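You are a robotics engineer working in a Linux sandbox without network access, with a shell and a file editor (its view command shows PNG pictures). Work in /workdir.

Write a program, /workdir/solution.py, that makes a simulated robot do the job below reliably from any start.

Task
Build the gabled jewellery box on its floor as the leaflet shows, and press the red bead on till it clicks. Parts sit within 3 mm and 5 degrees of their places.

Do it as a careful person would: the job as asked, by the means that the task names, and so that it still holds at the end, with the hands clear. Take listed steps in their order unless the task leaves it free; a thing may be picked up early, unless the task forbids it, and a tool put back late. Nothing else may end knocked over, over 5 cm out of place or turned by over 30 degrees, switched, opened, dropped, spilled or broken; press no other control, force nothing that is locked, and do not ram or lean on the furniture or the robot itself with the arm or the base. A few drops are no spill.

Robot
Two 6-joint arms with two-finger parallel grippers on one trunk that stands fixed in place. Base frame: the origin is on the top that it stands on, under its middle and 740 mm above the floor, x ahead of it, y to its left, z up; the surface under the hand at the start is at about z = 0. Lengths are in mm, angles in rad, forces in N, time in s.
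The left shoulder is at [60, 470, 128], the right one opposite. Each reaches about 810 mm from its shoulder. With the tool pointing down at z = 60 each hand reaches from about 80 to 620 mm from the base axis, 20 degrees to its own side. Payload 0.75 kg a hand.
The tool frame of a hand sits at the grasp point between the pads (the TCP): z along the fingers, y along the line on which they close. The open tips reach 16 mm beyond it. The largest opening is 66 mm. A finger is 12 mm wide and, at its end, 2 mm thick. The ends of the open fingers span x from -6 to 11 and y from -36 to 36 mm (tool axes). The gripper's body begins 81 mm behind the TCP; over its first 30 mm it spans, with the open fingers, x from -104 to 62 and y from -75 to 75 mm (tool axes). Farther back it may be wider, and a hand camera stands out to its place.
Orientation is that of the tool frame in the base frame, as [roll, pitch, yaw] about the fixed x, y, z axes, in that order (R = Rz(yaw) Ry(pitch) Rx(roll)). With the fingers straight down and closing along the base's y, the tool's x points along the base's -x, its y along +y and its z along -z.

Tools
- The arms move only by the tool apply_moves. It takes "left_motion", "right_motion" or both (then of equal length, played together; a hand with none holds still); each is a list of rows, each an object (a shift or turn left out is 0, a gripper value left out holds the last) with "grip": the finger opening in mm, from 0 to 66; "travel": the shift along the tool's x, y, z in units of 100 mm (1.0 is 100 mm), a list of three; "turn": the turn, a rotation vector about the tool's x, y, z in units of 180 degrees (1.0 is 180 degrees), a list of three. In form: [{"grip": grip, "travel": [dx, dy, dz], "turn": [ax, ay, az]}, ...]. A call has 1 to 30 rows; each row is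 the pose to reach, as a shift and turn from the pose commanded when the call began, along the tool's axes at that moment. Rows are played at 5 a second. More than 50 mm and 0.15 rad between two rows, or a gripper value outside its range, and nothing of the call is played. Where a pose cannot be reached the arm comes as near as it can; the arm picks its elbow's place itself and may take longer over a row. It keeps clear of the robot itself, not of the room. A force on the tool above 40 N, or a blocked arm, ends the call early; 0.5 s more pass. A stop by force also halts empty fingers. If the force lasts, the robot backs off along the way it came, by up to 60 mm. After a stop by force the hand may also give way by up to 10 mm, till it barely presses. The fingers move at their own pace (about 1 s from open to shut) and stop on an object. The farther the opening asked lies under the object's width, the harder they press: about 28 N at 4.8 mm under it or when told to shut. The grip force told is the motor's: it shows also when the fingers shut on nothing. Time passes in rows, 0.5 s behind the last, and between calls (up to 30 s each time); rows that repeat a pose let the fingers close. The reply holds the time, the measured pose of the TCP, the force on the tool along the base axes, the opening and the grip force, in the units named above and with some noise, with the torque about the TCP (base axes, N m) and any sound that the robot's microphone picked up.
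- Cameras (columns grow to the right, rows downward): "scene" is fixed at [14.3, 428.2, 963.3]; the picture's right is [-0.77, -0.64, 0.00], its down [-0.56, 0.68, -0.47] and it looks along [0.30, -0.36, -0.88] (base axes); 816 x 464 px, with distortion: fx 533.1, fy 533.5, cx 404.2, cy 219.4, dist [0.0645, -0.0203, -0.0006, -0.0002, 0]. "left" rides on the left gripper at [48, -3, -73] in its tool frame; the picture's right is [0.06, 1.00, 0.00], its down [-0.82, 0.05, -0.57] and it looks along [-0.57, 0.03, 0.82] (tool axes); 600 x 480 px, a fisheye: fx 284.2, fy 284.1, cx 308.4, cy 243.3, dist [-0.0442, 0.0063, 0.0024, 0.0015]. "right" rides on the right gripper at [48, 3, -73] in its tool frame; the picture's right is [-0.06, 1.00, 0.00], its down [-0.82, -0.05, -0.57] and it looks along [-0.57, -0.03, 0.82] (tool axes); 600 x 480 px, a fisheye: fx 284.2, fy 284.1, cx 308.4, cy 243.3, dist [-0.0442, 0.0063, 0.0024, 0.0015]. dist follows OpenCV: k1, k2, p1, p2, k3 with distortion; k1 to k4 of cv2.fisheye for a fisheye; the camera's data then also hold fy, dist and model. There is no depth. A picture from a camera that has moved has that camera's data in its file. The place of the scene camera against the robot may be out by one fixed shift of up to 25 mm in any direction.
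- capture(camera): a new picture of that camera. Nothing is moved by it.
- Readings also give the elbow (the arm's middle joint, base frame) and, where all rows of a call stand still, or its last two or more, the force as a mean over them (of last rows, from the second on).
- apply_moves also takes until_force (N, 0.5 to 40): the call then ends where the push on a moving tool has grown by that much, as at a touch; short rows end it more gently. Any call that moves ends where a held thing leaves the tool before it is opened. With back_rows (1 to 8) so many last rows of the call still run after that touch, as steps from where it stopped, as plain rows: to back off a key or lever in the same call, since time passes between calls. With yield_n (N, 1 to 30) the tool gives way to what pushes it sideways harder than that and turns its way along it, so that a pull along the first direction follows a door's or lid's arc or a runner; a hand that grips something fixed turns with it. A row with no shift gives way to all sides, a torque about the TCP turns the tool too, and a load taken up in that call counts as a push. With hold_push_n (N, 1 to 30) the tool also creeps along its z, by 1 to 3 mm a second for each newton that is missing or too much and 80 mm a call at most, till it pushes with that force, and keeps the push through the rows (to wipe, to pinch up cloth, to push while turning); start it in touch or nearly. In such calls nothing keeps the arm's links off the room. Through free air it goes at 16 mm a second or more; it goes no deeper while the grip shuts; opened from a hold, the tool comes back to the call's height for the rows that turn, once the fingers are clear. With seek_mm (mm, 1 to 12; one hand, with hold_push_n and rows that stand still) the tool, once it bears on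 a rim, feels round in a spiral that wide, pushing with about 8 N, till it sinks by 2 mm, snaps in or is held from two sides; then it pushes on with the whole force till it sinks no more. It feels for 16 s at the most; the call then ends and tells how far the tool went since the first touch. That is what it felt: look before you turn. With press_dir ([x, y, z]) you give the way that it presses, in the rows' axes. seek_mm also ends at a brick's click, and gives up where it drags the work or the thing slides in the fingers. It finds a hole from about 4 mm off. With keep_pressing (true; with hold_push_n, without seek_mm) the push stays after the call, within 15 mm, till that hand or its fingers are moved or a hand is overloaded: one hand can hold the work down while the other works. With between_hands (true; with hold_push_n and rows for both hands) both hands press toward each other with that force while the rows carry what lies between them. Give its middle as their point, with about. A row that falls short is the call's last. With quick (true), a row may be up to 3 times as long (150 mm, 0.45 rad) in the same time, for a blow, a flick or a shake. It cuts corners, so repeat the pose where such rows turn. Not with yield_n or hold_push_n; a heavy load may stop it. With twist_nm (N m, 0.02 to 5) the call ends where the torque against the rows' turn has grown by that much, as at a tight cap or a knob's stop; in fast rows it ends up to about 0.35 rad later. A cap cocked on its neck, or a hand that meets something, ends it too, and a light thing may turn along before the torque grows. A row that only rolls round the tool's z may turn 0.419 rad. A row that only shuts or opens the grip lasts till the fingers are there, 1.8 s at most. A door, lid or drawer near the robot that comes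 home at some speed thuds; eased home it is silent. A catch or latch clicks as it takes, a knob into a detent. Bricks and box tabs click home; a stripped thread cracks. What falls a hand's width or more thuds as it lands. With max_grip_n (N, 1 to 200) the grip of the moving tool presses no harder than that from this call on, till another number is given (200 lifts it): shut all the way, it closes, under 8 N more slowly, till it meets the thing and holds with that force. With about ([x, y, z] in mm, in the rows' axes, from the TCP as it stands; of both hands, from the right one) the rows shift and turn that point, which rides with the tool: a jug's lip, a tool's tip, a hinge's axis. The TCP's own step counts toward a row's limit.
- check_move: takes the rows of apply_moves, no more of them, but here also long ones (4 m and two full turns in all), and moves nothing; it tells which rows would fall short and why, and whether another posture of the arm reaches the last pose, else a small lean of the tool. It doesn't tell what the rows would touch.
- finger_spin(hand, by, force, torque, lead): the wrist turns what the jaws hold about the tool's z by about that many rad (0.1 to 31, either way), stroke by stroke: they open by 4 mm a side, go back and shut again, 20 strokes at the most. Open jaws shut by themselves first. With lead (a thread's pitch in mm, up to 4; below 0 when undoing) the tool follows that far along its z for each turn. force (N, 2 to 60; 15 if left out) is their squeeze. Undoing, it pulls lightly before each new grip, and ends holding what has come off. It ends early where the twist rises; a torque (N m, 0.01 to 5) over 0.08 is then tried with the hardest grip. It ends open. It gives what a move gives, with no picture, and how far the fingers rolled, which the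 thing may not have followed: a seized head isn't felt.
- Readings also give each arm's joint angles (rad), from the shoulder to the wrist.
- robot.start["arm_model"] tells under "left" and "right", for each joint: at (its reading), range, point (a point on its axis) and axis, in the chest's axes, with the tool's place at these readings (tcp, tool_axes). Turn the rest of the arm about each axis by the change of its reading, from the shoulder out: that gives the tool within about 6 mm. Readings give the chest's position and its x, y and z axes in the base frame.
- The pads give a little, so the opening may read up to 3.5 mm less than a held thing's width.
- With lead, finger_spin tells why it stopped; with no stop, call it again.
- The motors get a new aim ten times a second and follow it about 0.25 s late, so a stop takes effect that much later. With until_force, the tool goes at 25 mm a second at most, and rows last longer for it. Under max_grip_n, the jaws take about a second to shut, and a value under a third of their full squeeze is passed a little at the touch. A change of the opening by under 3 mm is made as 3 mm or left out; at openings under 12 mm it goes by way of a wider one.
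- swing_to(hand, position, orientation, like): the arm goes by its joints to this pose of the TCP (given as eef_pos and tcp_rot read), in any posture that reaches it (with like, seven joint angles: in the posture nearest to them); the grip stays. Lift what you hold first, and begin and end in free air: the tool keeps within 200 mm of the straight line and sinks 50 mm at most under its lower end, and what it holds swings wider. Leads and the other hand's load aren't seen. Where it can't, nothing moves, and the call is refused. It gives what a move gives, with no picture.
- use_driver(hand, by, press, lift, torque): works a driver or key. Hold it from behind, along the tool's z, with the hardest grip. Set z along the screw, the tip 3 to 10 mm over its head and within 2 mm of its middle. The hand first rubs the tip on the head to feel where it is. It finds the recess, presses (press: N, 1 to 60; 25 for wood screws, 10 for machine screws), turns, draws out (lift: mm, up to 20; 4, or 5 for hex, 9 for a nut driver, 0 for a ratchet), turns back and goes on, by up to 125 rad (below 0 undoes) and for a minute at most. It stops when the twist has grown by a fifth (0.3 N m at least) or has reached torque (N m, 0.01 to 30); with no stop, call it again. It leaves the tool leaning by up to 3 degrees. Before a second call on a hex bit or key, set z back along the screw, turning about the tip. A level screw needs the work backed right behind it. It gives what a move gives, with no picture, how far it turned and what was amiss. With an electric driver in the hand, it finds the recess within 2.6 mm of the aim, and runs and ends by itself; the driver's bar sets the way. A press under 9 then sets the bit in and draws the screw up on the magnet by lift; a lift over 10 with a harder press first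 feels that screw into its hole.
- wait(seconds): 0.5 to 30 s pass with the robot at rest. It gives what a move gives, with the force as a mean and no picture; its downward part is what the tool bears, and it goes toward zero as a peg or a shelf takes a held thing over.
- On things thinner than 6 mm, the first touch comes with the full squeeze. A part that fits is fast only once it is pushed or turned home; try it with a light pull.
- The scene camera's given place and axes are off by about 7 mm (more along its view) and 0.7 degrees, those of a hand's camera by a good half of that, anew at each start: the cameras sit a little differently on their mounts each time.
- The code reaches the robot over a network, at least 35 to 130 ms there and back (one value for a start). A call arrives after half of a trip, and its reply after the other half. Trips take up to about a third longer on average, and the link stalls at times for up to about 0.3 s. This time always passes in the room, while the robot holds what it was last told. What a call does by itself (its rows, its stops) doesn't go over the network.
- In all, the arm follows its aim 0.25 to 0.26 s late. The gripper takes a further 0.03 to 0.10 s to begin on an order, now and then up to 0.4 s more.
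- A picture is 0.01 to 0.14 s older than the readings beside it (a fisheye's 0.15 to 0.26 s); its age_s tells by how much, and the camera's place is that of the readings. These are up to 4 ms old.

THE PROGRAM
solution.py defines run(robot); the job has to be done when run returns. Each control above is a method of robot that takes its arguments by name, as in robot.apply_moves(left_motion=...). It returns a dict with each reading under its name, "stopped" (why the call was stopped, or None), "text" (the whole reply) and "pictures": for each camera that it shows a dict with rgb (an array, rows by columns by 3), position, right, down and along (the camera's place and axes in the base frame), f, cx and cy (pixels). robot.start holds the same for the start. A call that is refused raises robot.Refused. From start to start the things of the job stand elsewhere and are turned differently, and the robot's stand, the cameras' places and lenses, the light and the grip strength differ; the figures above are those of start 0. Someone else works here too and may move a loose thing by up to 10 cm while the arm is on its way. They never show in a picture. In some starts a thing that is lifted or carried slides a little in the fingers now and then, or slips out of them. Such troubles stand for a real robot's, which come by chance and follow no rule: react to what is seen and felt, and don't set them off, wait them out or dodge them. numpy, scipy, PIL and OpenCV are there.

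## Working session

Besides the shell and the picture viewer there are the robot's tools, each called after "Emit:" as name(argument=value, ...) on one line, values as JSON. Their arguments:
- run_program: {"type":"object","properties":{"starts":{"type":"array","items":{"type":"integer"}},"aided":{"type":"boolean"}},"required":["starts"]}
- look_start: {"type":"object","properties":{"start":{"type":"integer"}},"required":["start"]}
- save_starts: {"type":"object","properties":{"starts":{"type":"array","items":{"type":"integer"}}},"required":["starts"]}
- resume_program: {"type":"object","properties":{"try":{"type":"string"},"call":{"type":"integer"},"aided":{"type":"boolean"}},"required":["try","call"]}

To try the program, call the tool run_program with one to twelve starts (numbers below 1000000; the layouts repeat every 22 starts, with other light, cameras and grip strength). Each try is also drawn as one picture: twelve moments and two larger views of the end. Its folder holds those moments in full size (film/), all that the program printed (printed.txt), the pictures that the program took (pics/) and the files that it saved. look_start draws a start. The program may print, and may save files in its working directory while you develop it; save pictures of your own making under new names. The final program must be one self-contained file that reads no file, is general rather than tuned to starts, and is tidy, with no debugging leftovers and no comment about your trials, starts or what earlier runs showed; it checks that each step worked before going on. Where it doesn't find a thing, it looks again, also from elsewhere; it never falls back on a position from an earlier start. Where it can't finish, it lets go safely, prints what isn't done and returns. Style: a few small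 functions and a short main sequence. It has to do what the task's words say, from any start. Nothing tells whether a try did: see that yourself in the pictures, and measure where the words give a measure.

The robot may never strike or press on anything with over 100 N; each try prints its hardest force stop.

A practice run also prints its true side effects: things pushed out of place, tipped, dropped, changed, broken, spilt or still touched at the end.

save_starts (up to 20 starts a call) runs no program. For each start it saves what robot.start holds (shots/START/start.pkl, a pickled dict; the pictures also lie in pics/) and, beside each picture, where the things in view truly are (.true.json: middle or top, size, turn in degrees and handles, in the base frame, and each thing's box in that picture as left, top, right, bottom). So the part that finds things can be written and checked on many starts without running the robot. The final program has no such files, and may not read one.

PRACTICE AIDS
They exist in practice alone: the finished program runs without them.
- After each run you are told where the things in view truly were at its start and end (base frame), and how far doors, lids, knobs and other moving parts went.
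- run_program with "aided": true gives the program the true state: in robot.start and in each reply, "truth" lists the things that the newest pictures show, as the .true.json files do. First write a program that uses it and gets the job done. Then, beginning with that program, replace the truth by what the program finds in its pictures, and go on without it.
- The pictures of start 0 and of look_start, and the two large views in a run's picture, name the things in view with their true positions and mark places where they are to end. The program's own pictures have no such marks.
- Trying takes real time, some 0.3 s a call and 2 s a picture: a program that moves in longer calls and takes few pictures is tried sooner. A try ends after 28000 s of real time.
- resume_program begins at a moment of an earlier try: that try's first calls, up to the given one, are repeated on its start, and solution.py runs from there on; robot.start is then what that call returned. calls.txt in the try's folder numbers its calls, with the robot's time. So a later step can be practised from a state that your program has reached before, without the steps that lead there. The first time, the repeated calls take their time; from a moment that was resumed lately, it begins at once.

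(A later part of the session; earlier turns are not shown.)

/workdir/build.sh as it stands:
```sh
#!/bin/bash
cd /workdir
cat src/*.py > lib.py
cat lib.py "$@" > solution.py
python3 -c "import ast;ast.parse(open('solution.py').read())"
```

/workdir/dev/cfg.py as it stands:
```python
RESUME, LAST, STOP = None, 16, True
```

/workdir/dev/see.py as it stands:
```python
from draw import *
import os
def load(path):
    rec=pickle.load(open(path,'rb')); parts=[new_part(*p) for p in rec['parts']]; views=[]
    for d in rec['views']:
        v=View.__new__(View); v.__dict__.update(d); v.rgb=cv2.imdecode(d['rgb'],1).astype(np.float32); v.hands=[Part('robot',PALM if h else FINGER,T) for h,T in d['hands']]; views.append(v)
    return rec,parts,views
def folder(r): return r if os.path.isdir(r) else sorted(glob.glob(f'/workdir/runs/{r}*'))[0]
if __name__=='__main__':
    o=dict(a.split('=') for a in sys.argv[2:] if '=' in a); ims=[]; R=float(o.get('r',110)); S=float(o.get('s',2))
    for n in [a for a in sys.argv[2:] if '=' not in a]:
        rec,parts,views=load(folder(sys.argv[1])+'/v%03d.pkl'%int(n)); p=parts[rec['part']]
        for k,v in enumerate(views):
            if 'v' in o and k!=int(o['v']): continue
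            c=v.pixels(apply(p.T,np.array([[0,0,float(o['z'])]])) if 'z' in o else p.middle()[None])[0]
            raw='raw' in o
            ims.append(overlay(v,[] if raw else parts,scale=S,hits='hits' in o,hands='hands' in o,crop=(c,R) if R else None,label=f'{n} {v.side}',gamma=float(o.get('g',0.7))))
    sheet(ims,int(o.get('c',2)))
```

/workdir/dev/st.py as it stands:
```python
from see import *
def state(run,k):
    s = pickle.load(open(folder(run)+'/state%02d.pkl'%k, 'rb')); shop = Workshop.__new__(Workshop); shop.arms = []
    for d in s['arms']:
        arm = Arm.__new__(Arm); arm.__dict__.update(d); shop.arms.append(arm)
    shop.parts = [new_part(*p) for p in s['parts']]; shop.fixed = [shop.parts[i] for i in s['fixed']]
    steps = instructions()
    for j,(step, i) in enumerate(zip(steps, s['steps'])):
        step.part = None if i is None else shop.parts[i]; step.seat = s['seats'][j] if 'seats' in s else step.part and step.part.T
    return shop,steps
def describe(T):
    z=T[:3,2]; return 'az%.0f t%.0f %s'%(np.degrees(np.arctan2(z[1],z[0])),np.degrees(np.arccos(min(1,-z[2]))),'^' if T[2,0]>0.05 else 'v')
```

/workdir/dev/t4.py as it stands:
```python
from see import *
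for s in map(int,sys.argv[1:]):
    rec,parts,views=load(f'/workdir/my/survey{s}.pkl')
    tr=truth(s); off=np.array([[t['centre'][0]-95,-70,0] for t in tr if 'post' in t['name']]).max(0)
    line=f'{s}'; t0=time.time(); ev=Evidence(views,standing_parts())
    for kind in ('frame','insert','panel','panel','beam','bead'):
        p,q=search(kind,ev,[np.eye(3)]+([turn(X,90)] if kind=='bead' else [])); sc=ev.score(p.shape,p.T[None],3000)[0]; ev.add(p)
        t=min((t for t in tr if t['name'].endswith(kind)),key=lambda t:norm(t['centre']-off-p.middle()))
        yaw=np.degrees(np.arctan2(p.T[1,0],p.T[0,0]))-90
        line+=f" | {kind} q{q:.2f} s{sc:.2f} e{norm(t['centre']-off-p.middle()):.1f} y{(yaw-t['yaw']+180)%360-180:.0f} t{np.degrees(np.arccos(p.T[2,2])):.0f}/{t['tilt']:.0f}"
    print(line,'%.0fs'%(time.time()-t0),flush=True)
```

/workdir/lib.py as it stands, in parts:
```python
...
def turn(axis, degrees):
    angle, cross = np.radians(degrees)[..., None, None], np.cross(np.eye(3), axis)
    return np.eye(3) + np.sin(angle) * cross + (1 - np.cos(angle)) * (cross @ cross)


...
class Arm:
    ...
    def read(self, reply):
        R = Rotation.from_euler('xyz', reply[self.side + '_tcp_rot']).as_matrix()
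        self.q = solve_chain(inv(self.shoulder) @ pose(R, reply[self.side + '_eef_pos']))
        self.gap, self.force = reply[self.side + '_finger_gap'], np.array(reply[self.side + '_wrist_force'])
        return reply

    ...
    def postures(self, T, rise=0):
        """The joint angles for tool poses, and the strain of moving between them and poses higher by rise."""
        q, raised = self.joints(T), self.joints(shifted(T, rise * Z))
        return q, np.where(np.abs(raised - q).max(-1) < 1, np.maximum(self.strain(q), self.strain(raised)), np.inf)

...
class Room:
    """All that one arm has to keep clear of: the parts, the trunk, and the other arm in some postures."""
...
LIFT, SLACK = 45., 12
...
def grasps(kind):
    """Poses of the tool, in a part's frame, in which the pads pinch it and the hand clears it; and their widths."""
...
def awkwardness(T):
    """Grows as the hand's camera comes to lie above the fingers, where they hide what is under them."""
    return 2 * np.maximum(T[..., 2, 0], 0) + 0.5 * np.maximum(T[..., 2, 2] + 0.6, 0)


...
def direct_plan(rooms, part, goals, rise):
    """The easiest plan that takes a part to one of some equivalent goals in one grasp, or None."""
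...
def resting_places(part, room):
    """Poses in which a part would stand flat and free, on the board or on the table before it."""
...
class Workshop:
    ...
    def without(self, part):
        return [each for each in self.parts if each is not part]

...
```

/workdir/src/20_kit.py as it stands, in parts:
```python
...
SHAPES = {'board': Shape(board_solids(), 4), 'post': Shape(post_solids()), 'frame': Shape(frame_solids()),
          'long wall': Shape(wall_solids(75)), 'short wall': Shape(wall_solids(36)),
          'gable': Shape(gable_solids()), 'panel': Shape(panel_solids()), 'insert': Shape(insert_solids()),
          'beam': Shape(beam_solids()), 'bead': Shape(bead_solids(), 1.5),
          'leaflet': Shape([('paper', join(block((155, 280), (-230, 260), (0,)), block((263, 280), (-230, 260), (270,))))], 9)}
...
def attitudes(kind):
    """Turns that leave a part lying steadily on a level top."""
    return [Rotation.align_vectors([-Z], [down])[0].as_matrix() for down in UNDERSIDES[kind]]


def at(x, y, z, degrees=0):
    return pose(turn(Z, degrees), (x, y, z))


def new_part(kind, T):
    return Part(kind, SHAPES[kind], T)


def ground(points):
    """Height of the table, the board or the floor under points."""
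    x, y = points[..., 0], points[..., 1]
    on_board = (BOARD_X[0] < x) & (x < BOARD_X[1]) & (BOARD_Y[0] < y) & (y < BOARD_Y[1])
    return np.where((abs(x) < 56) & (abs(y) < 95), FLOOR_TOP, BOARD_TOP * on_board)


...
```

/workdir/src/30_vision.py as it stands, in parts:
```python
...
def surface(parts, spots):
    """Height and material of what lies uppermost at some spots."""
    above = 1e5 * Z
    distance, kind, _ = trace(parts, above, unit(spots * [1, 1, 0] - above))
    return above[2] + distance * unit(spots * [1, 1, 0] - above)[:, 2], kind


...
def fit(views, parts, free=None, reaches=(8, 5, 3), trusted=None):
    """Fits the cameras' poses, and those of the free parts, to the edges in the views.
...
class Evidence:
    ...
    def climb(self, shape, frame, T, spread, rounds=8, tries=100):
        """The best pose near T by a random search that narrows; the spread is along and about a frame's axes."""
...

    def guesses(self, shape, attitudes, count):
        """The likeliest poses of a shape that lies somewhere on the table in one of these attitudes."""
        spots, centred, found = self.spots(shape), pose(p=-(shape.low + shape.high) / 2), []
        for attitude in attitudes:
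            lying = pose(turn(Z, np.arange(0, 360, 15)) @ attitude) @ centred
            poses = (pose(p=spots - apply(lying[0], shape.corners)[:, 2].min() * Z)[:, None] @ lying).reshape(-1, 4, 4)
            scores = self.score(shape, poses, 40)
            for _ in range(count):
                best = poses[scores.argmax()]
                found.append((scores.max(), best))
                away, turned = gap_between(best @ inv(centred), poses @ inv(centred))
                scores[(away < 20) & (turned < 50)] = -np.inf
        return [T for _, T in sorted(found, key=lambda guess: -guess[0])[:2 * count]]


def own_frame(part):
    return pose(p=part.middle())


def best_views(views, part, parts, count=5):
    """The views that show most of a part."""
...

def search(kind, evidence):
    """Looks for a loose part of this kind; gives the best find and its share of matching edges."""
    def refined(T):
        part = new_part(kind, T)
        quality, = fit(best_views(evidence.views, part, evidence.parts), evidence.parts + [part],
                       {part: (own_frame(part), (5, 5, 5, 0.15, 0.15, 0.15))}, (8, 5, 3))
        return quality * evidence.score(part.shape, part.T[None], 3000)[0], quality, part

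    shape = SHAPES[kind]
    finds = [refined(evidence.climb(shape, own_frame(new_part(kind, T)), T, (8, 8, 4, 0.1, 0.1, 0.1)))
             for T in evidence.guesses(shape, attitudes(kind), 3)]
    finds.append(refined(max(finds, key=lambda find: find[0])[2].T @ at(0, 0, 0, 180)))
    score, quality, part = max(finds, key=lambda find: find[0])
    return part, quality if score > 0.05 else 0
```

```bash
cd /workdir/dev && export OMP_NUM_THREADS=1; python3 - <<'E'
from st import *
shop,steps=state('025_start13',12); step=steps[12]
for part in [p for p in shop.parts if p.kind=='panel']:
    print(part.T[:3,3],part.T[:3,0])
    rooms=[Room(arm,shop.without(part)) for arm in shop.arms]; goals=step.goals; rise=36
    held, places = grasps(part.kind)[0], resting_places(part, rooms[0]); print(len(places))
    held = held[::len(held) // 40 + 1]; ends = goals[:, None] @ held
    first, second = np.full((2, len(places)), np.inf)
    for arm in shop.arms:
        there = arm.postures(places[:, None] @ held, LIFT)[1] + 0.5 * awkwardness(places[:, None] @ held)
        first = np.minimum(first, (there + arm.postures(part.T @ held, LIFT)[1]).min(1))
        second = np.minimum(second, (there + (arm.postures(ends, rise)[1] + awkwardness(ends)).min(0)).min(1))
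    print(np.isfinite(first).sum(),np.isfinite(second).sum(),np.isfinite(first+second).sum())
    for k in np.argsort(first+second)[:60:5]:
        a=direct_plan(rooms,part,places[k][None],LIFT); b=direct_plan(rooms,new_part('panel',places[k]),goals,rise)
        print(places[k][:3,3],places[k][:2,0],'%.2f %.2f'%(first[k],second[k]),a and (a.arm.side,round(a.cost,2)),b and (b.arm.side,round(b.cost,2)))
E
```

```text
[-35.54 240.11  16.98] [-1.    0.   -0.01]
129
55 54 17
[-105.   25.   12.] [-1.  0.] 0.17 0.03 None ('right', np.float64(1.82))
[ 45. 225.  12.] [-0.87 -0.5 ] 0.17 0.09 None ('right', np.float64(0.34))
[ 20. 250.  12.] [-0.5  -0.87] 0.25 0.60 None ('right', np.float64(0.74))
[ 20. 175.  12.] [-0.5  -0.87] 1.27 1.07 None None
[  -5. -225.   12.] [-1.  0.] inf 0.03 None ('right', np.float64(0.15))
[-30. 200.  12.] [ 0.87 -0.5 ] inf inf None None
[-230. -250.    0.] [1. 0.] inf 0.89 None ('right', np.float64(1.05))
[ -5. 250.  12.] [1. 0.] inf inf None None
[  20. -225.   12.] [ 0.87 -0.5 ] inf 0.03 None ('right', np.float64(0.14))
[  20. -225.   12.] [-1.  0.] inf 0.03 None ('right', np.float64(0.22))
[ 20. 175.  12.] [-0. -1.] inf 0.09 None None
[ 20. 200.  12.] [-0. -1.] inf 0.09 None None
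[-123.46  240.04   17.84] [ 1.    0.   -0.02]
59
16 39 5
[-105.  150.   12.] [-1.  0.] 0.67 0.07 None None
[-230. -250.    0.] [1. 0.] inf 0.89 None ('right', np.float64(1.05))
[-230. -200.    0.] [-1.  0.] inf 0.15 None ('right', np.float64(0.24))
[-230. -225.    0.] [-1.  0.] inf 0.24 None ('right', np.float64(0.43))
[  -5. -225.   12.] [1. 0.] inf 0.86 None ('right', np.float64(0.69))
[  20. -225.   12.] [-1.  0.] inf 0.03 None ('right', np.float64(0.22))
[  45. -225.   12.] [-0.87  0.5 ] inf 0.03 None ('right', np.float64(0.59))
[  45. -200.   12.] [ 0.87 -0.5 ] inf 0.03 None ('right', np.float64(0.37))
[  70. -225.   12.] [1. 0.] inf 1.00 None ('right', np.float64(2.54))
[ 70. 225.  12.] [-1.  0.] inf inf None None
[  95. -200.   12.] [1. 0.] inf 1.05 None None
[ 95. 225.  12.] [1. 0.] 0.47 inf None None
```

```bash
cd /workdir && grep -h found runs/025*/log.txt runs/018_start13/log.txt | cut -c1-420; grep -n "panel" src/20_kit.py | head
```

```text
  46    71 found 1 frame[73 240 24][-0.0 -0.0 1.0] insert[53 -199 38][-0.0 -0.0 1.0] panel[-36 240 25][-0.0 0.0 1.0] panel[-157 242 25][-0.0 -0.0 1.0] beam[-219 -125 1][0.1 0.0 -1.0] bead[-135 382 20][0.3 -0.9 -0.2] missing [] cpu 83
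 134   209 REFUSED swing_to it found no way there; nothing moved
  46    70 found 1 frame[73 240 24][-0.0 -0.0 1.0] insert[77 -205 38][-0.0 -0.0 1.0] panel[-35 240 4][0.0 -0.0 -1.0] panel[-124 240 5][-0.0 0.0 -1.0] beam[-199 35 11][-0.0 0.0 1.0] bead[-225 193 8][-0.9 -0.4 0.1] missing [] cpu 82
 171   241 REFUSED swing_to it found no way there; nothing moved
  46    70 found 1 frame[73 240 24][-0.0 -0.0 1.0] insert[24 -192 39][-0.0 -0.0 1.0] panel[-36 240 25][-0.0 0.0 1.0] panel[-197 168 20][-0.1 -0.0 1.0] beam[-175 -60 11][0.1 0.0 -1.0] bead[-79 126 19][-0.0 -0.0 1.0] missing [] cpu 83
 115   175 REFUSED swing_to it found no way there; nothing moved
 157   216 REFUSED swing_to it found no way there; nothing moved
  46    60 found 1 frame[73 240 24][-0.0 -0.0 1.0] insert[77 -205 39][-0.0 -0.0 1.0] panel[-35 240 4][0.0 -0.0 -1.0] panel[-124 240 6][-0.0 0.0 -1.0] beam[-199 35 11][-0.0 0.0 1.0] bead[-226 194 8][-0.9 -0.5 -0.1] missing [] cpu 63
 265   284 REFUSED swing_to it found no way there; nothing moved
Refused: it found no way there; nothing moved
59:def panel_solids():
85:          'gable': Shape(gable_solids()), 'panel': Shape(panel_solids()), 'insert': Shape(insert_solids()),
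89:              'frame': [-Z, Z], 'panel': [-Z, (0.58, 0, 0.81), (-0.51, 0, 0.86)], 'beam': [-Z, X, Z], 'bead': [-Z, X]}
140:        'frame': (80, 0, 0.9, 5), 'gable': (15, -6.7, 0.8, 6), 'panel': (88, 0, 1, 0), 'beam': (62, 0, 0.7, 5),
185:    panels = [Step('panel', at(0, 0, 0, degrees) @ slope, 8, [frame], [0]) for degrees in (180, 0)]
188:    return posts + walls + [insert, frame] + gables + panels + [beam, bead]
```

```bash
cd /workdir && python3 - <<'E'
s=open('src/30_vision.py').read()
a=s.index("def search(")
s=s[:a]+'''def plausibility(part, parts):
    """1 for a part that stands upright on something; less if it is overturned, 0 if it is buried or floats."""
    points = part.points()
    buried, gap = (ground(points) - points[:, 2]).max(), (points[:, 2] - surface(parts, points)[0]).min()
    return np.clip((5 - buried) / 2.5, 0, 1) * np.clip((8 - gap) / 4, 0, 1) * (1 if part.T[2, 2] > 0.9 else 0.85)


def search(kind, evidence):
    """Looks for a loose part of this kind; gives the best find and its share of matching edges."""
    def refined(T):
        part = new_part(kind, T)
        quality, = fit(best_views(evidence.views, part, evidence.parts), evidence.parts + [part],
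                       {part: (own_frame(part), (5, 5, 5, 0.15, 0.15, 0.15))}, (8, 5, 3))
        worth = min(quality, 0.7) * plausibility(part, evidence.parts)
        return worth * evidence.score(part.shape, part.T[None], 3000)[0], quality, part

    shape = SHAPES[kind]
    finds = [refined(evidence.climb(shape, own_frame(new_part(kind, T)), T, (8, 8, 4, 0.1, 0.1, 0.1)))
             for T in evidence.guesses(shape, attitudes(kind))]
    finds.append(refined(max(finds, key=lambda find: find[0])[2].T @ at(0, 0, 0, 180)))
    score, quality, part = max(finds, key=lambda find: find[0])
    return part, quality if score > 0.05 else 0
'''
s=s.replace("def guesses(self, shape, attitudes, count):","def guesses(self, shape, attitudes):").replace("""        for attitude in attitudes:
            lying""","""        for attitude, count in zip(attitudes, (3, 2, 2, 2)):
            lying""").replace("found.append((scores.max(), best))","found.append(best)").replace("        return [T for _, T in sorted(found, key=lambda guess: -guess[0])[:2 * count]]","        return found")
open('src/30_vision.py','w').write(s)
s=open('dev/t4.py').read()
s=s.replace("search(kind,ev,[np.eye(3)]+([turn(X,90)] if kind=='bead' else []))","search(kind,ev)").replace("load(f'/workdir/my/survey{s}.pkl')","load(f'/workdir/my/survey{s}.pkl')").replace(" s{sc:.2f}","")
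open('dev/t4.py','w').write(s)
E
./build.sh dev/cfg.py dev/hook.py; cd dev; export OMP_NUM_THREADS=1; (python3 t4.py 0 4 7 12 > /tmp/a1 2>&1 &  python3 t4.py 13 15 16 18 > /tmp/a2 2>&1; wait); cat /tmp/a1 /tmp/a2
```

```text
0 | frame q0.75 e0.1 y-180 t0/0 | insert q0.87 e0.3 y180 t0/0 | panel q0.92 e0.2 y-0 t1/0 | panel q0.89 e0.6 y-0 t0/0 | beam q0.71 e4.0 y180 t3/0 | bead q0.87 e1.0 y76 t7/0 63s
4 | frame q0.81 e0.2 y-180 t0/0 | insert q0.90 e0.7 y-0 t0/0 | panel q0.94 e0.4 y-0 t1/0 | panel q0.91 e0.8 y-0 t8/9 | beam q0.82 e0.5 y-0 t7/7 | bead q0.73 e1.1 y-143 t86/0 65s
7 | frame q0.83 e0.1 y-180 t0/0 | insert q0.84 e0.1 y180 t0/0 | panel q0.87 e0.4 y0 t7/7 | panel q0.95 e0.3 y-0 t1/0 | beam q0.79 e0.7 y-0 t8/8 | bead q0.67 e1.1 y47 t53/0 65s
12 | frame q0.82 e0.3 y-180 t0/0 | insert q0.84 e0.5 y-0 t0/0 | panel q0.91 e0.2 y0 t0/0 | panel q0.95 e0.2 y-0 t1/0 | beam q0.80 e0.6 y180 t1/0 | bead q0.65 e1.5 y146 t23/87 65s
13 | frame q0.82 e0.3 y0 t0/0 | insert q0.87 e0.4 y-180 t1/0 | panel q0.88 e0.4 y-0 t1/0 | panel q0.95 e0.6 y0 t1/0 | beam q0.70 e5.1 y-1 t1/0 | bead q0.81 e0.8 y-111 t92/0 63s
15 | frame q0.78 e0.3 y0 t0/0 | insert q0.85 e0.2 y-0 t0/0 | panel q0.95 e0.3 y-0 t1/0 | panel q0.86 e0.6 y0 t0/0 | beam q0.79 e0.8 y1 t16/15 | bead q0.80 e1.2 y-134 t3/0 62s
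16 | frame q0.81 e0.1 y-180 t0/0 | insert q0.78 e0.4 y-180 t0/0 | panel q0.95 e0.2 y0 t1/0 | panel q0.85 e0.7 y-0 t6/7 | beam q0.88 e0.6 y1 t8/7 | bead q0.84 e0.6 y-140 t12/0 67s
18 | frame q0.83 e0.2 y1 t0/0 | insert q0.80 e0.5 y-180 t0/0 | panel q0.91 e0.2 y0 t1/0 | panel q0.90 e0.6 y1 t0/0 | beam q0.81 e0.2 y-1 t10/11 | bead q0.91 e0.7 y-169 t2/0 66s
```

```bash
cd /workdir && wc -l src/*.py dev/*.py && cat dev/cfg.py dev/hook.py build.sh
```

```text
   192 src/10_geom.py
   188 src/20_kit.py
   325 src/30_vision.py
   205 src/40_arm.py
   173 src/50_plan.py
   314 src/60_work.py
     8 dev/a_ins.py
     1 dev/cfg.py
    30 dev/draw.py
    11 dev/ends.py
    99 dev/hook.py
     5 dev/mkviews.py
    45 dev/mock.py
    17 dev/rect.py
    19 dev/refit.py
    18 dev/see.py
    12 dev/st.py
     4 dev/t2.py
    17 dev/t3.py
    11 dev/t4.py
    13 dev/t5.py
    25 dev/t6.py
    15 dev/t_board.py
    18 dev/t_cal.py
    45 dev/t_plan.py
    18 dev/x_cal.py
    24 dev/x_ins.py
    10 dev/x_swing.py
  1862 total
RESUME, LAST, STOP = None, 16, True


# ================================================================ development hooks
import pickle, time, os, sys, traceback
np.set_printoptions(precision=2, suppress=True, linewidth=220)
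DEV = dict(n=0, t=0, k=0, log=[])
LOG = open('log.txt', 'w')
def say(*a):
    print('%4d %5.0f' % (DEV['n'], DEV['t']), *a, file=LOG, flush=True)
def fmt(x, d=1): return '[' + ' '.join('%.*f' % (d, v) for v in x) + ']'
def dpose(A, B):
    """B against A in world axes"""
    return fmt(B[:3, 3] - A[:3, 3]) + fmt(np.degrees(Rotation.from_matrix(B[:3, :3] @ A[:3, :3].T).as_rotvec()))
class Spy:
    def __init__(s, robot): s._r = robot; s.start = robot.start; s.Refused = robot.Refused
    def __getattr__(s, name):
        f = getattr(s._r, name)
        def call(**kw):
            try: r = f(**kw)
            except Exception as e:
                say('REFUSED', name, e); raise
            DEV['n'] += 1; DEV['t'] = r.get('t', DEV['t'])
            extra = [l for l in r['text'].split('\n') if not any(l.startswith(p) for p in ('t:', 'left_', 'right_', 'chest'))]
            if name != 'capture' and (r['stopped'] or any(w in l for l in extra for w in ('reach', 'sound', 'heard', 'click', 'thud', 'left the', 'short', 'touch', 'slid', 'push'))): say('   >>', name, r['stopped'], ' | '.join(extra)[:400])
            if r.get('truth'): DEV['truth'] = r['truth']
            return r
        return call
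def wrap(cls, name, after=None, before=None):
    f = getattr(cls, name)
    def g(*a, **k):
        b = before(*a, **k) if before else None
        r = f(*a, **k)
        if after: after(r, b, *a, **k)
        return r
    setattr(cls, name, g)
def keep(tag, views, parts):
    DEV['k'] += 1
    rec = dict(tag=tag, n=DEV['n'], parts=[(p.kind, p.T) for p in parts], views=[dict(rgb=cv2.imencode('.png', v.rgb.astype(np.uint8))[1], focus=v.focus, centre=v.centre, lens=v.lens, T=v.T, expected=v.expected, spread=v.spread, size=v.size, side=v.arm.side, q=v.q,
          hands=[(h.shape is PALM, h.T) for h in v.hands], edges={k: v.edges[k] for k in ('found', 'good', 'owner') if k in v.edges} if hasattr(v, 'edges') else {}) for v in views])
    return rec
_locate = Workshop.locate
def locate(self, part, views, frame, spread, supports={}):
    T0 = part.T; before = [(p.kind, p.T) for p in self.parts]; q = -1
    try:
        q = _locate(self, part, views, frame, spread, supports); return q
    finally:
        rec = keep('locate', views, self.parts); rec.update(part=self.parts.index(part), before=before, frame=frame, spread=spread, supports=[self.parts.index(p) for p in supports], props=list(supports.values()), fixed=[self.parts.index(p) for p in self.fixed])
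        pickle.dump(rec, open('v%03d.pkl' % DEV['k'], 'wb'))
        step = DEV.get('step'); G = step.goals[gap_between(part.T, step.goals)[1].argmin()] if step else part.T
        near = norm((G - part.T)[:2, 3]) < 40
        say('  v%03d %s q%.2f' % (DEV['k'], part.kind, q), 'd%.1f/%.1f' % gap_between(T0, part.T), ('OFF ' + fmt((apply(part.T, step.foot) - apply(step.offset() @ G, step.foot)).mean(0) - step.depth * Z) + dpose(G, part.T).split(']')[1] + ']') if near else '', ' '.join('%.2f/%.1f' % (v.match, gap_between(v.expected, v.T)[0]) for v in views))
Workshop.locate = locate
def _slid(r, b, arm, T, *a, **k): say('    slide', arm.side[0], 'miss', dpose(T, arm.tool()), 'F', fmt(arm.force, 0), 'gap %.1f' % arm.gap)
def _shifted(r, b, arm, way, *a, **k): say('    shift', arm.side[0], fmt(way), 'miss', dpose(shifted(b, way), arm.tool()), 'F', fmt(arm.force, 0))
wrap(Arm, 'slide', _slid); wrap(Arm, 'stir', lambda r, b, arm, d, rad: say('    stir', fmt(d), 'F', fmt(arm.force, 0))); wrap(Arm, 'sink', lambda r, b, arm, d: say('    sink', fmt(d), 'F', fmt(arm.force, 0)))
wrap(Arm, 'grip', lambda r, b, arm, o: say('    grip', arm.side[0], o, 'gap %.1f' % arm.gap, 'moved', dpose(b, arm.tool())), lambda arm, o: arm.tool())
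def _describe(T):
    z = T[:3, 2]; return 'az%.0f t%.0f' % (np.degrees(np.arctan2(z[1], z[0])), np.degrees(np.arccos(min(1, -z[2]))))
wrap(Workshop, 'take', None, lambda self, p: say('TAKE', p.part.kind, p.arm.side, fmt(p.part.T[:3, 3], 0), _describe(p.part.T @ p.grasp), '->', fmt(p.goal[:3, 3], 0), _describe(p.goal @ p.grasp), 'cost %.2f' % p.cost, 'cpu %.0f' % time.process_time()))
wrap(Workshop, 'watch', lambda r, b, self, arm, *a: say('  watch', fmt(self.other(arm).camera()[:3, 3], 0), _describe(self.other(arm).tool())))
def _found(r, b, self, views):
    pickle.dump(keep('survey', views, self.parts), open('survey%03d.pkl' % DEV['k'], 'wb'))
    say('found', DEV['k'], ' '.join('%s%s%s' % (p.kind, fmt(p.middle(), 0), fmt(p.T[:3, 2])) for p in self.parts[b:]), 'missing', self.missing(), 'cpu %.0f' % time.process_time())
wrap(Workshop, 'find_missing', _found, lambda self, views: len(self.parts))
def _stop(t):
    if STOP and not 'left the tool' in str(t): raise RuntimeError(t)
wrap(Workshop, 'recover', None, lambda self, t: (say('TROUBLE', repr(t)[:200], fmt(self.arms[0].tool()[:3, 3], 0), fmt(self.arms[1].tool()[:3, 3], 0)), print(DEV['n'], DEV['step'].kind, repr(t)[:70]), _stop(t)))
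MOVES = []
wrap(Arm, 'moved', lambda r, b, arm, reply, aim: MOVES.append((arm.side, aim, arm.q, arm.force, reply[arm.side + '_ft_torque'], arm.heading)))
def snapshot(shop, steps, k):
    ix = lambda p: None if p is None else shop.parts.index(p)
    pickle.dump(dict(n=DEV['n'], k=k, parts=[(p.kind, p.T) for p in shop.parts], fixed=[ix(p) for p in shop.fixed], steps=[ix(s.part) for s in steps], seats=[s.seat for s in steps],
                     arms=[{a: v for a, v in arm.__dict__.items() if a != 'robot'} for arm in shop.arms]), open('state%02d.pkl' % k, 'wb'))
    pickle.dump(MOVES, open('moves.pkl', 'wb')); say('STEP', k, steps[k].kind if k < len(steps) else 'end')
def restore(robot, path):
    s = pickle.load(open(path, 'rb')); shop = Workshop.__new__(Workshop); shop.arms = []
    for d in s['arms']:
        arm = Arm.__new__(Arm); arm.__dict__.update(d); arm.robot = robot; arm.mirror = np.array([-arm.sign, 1, 1, -arm.sign, 1, -arm.sign]); shop.arms.append(arm)
    shop.parts = [new_part(*p) for p in s['parts']]; shop.fixed = [shop.parts[i] for i in s['fixed']]
    steps = instructions()
    for step, i in zip(steps, s['steps']): step.part = None if i is None else shop.parts[i]
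    for k, step in enumerate(steps): step.seat = s['seats'][k] if 'seats' in s else step.part and step.part.T
    DEV['n'] = s['n']
    return shop, steps, s['k']
def run(robot):
    robot = Spy(robot); first = 0
    try:
        if RESUME: shop, steps, first = restore(robot, RESUME)
        else:
            shop, steps = Workshop(robot), instructions()
            views = shop.calibrate(); say('calibrated', ['%.2f' % v.match for v in views], 'cpu %.0f' % time.process_time())
            shop.find_missing(views)
        for k in range(first, LAST):
            snapshot(shop, steps, k); DEV['step'] = steps[k]
            shop.install(steps[k])
        snapshot(shop, steps, LAST)
        print('done', DEV['n'], DEV['t'])
    except Exception as e:
        say(' <- '.join('%s:%d' % (f.name, f.lineno) for f in traceback.extract_tb(e.__traceback__)[::-1]), repr(e)); print('FAILED', DEV['n'], repr(e))
#!/bin/bash
cd /workdir
cat src/*.py > lib.py
cat lib.py "$@" > solution.py
python3 -c "import ast;ast.parse(open('solution.py').read())"
```

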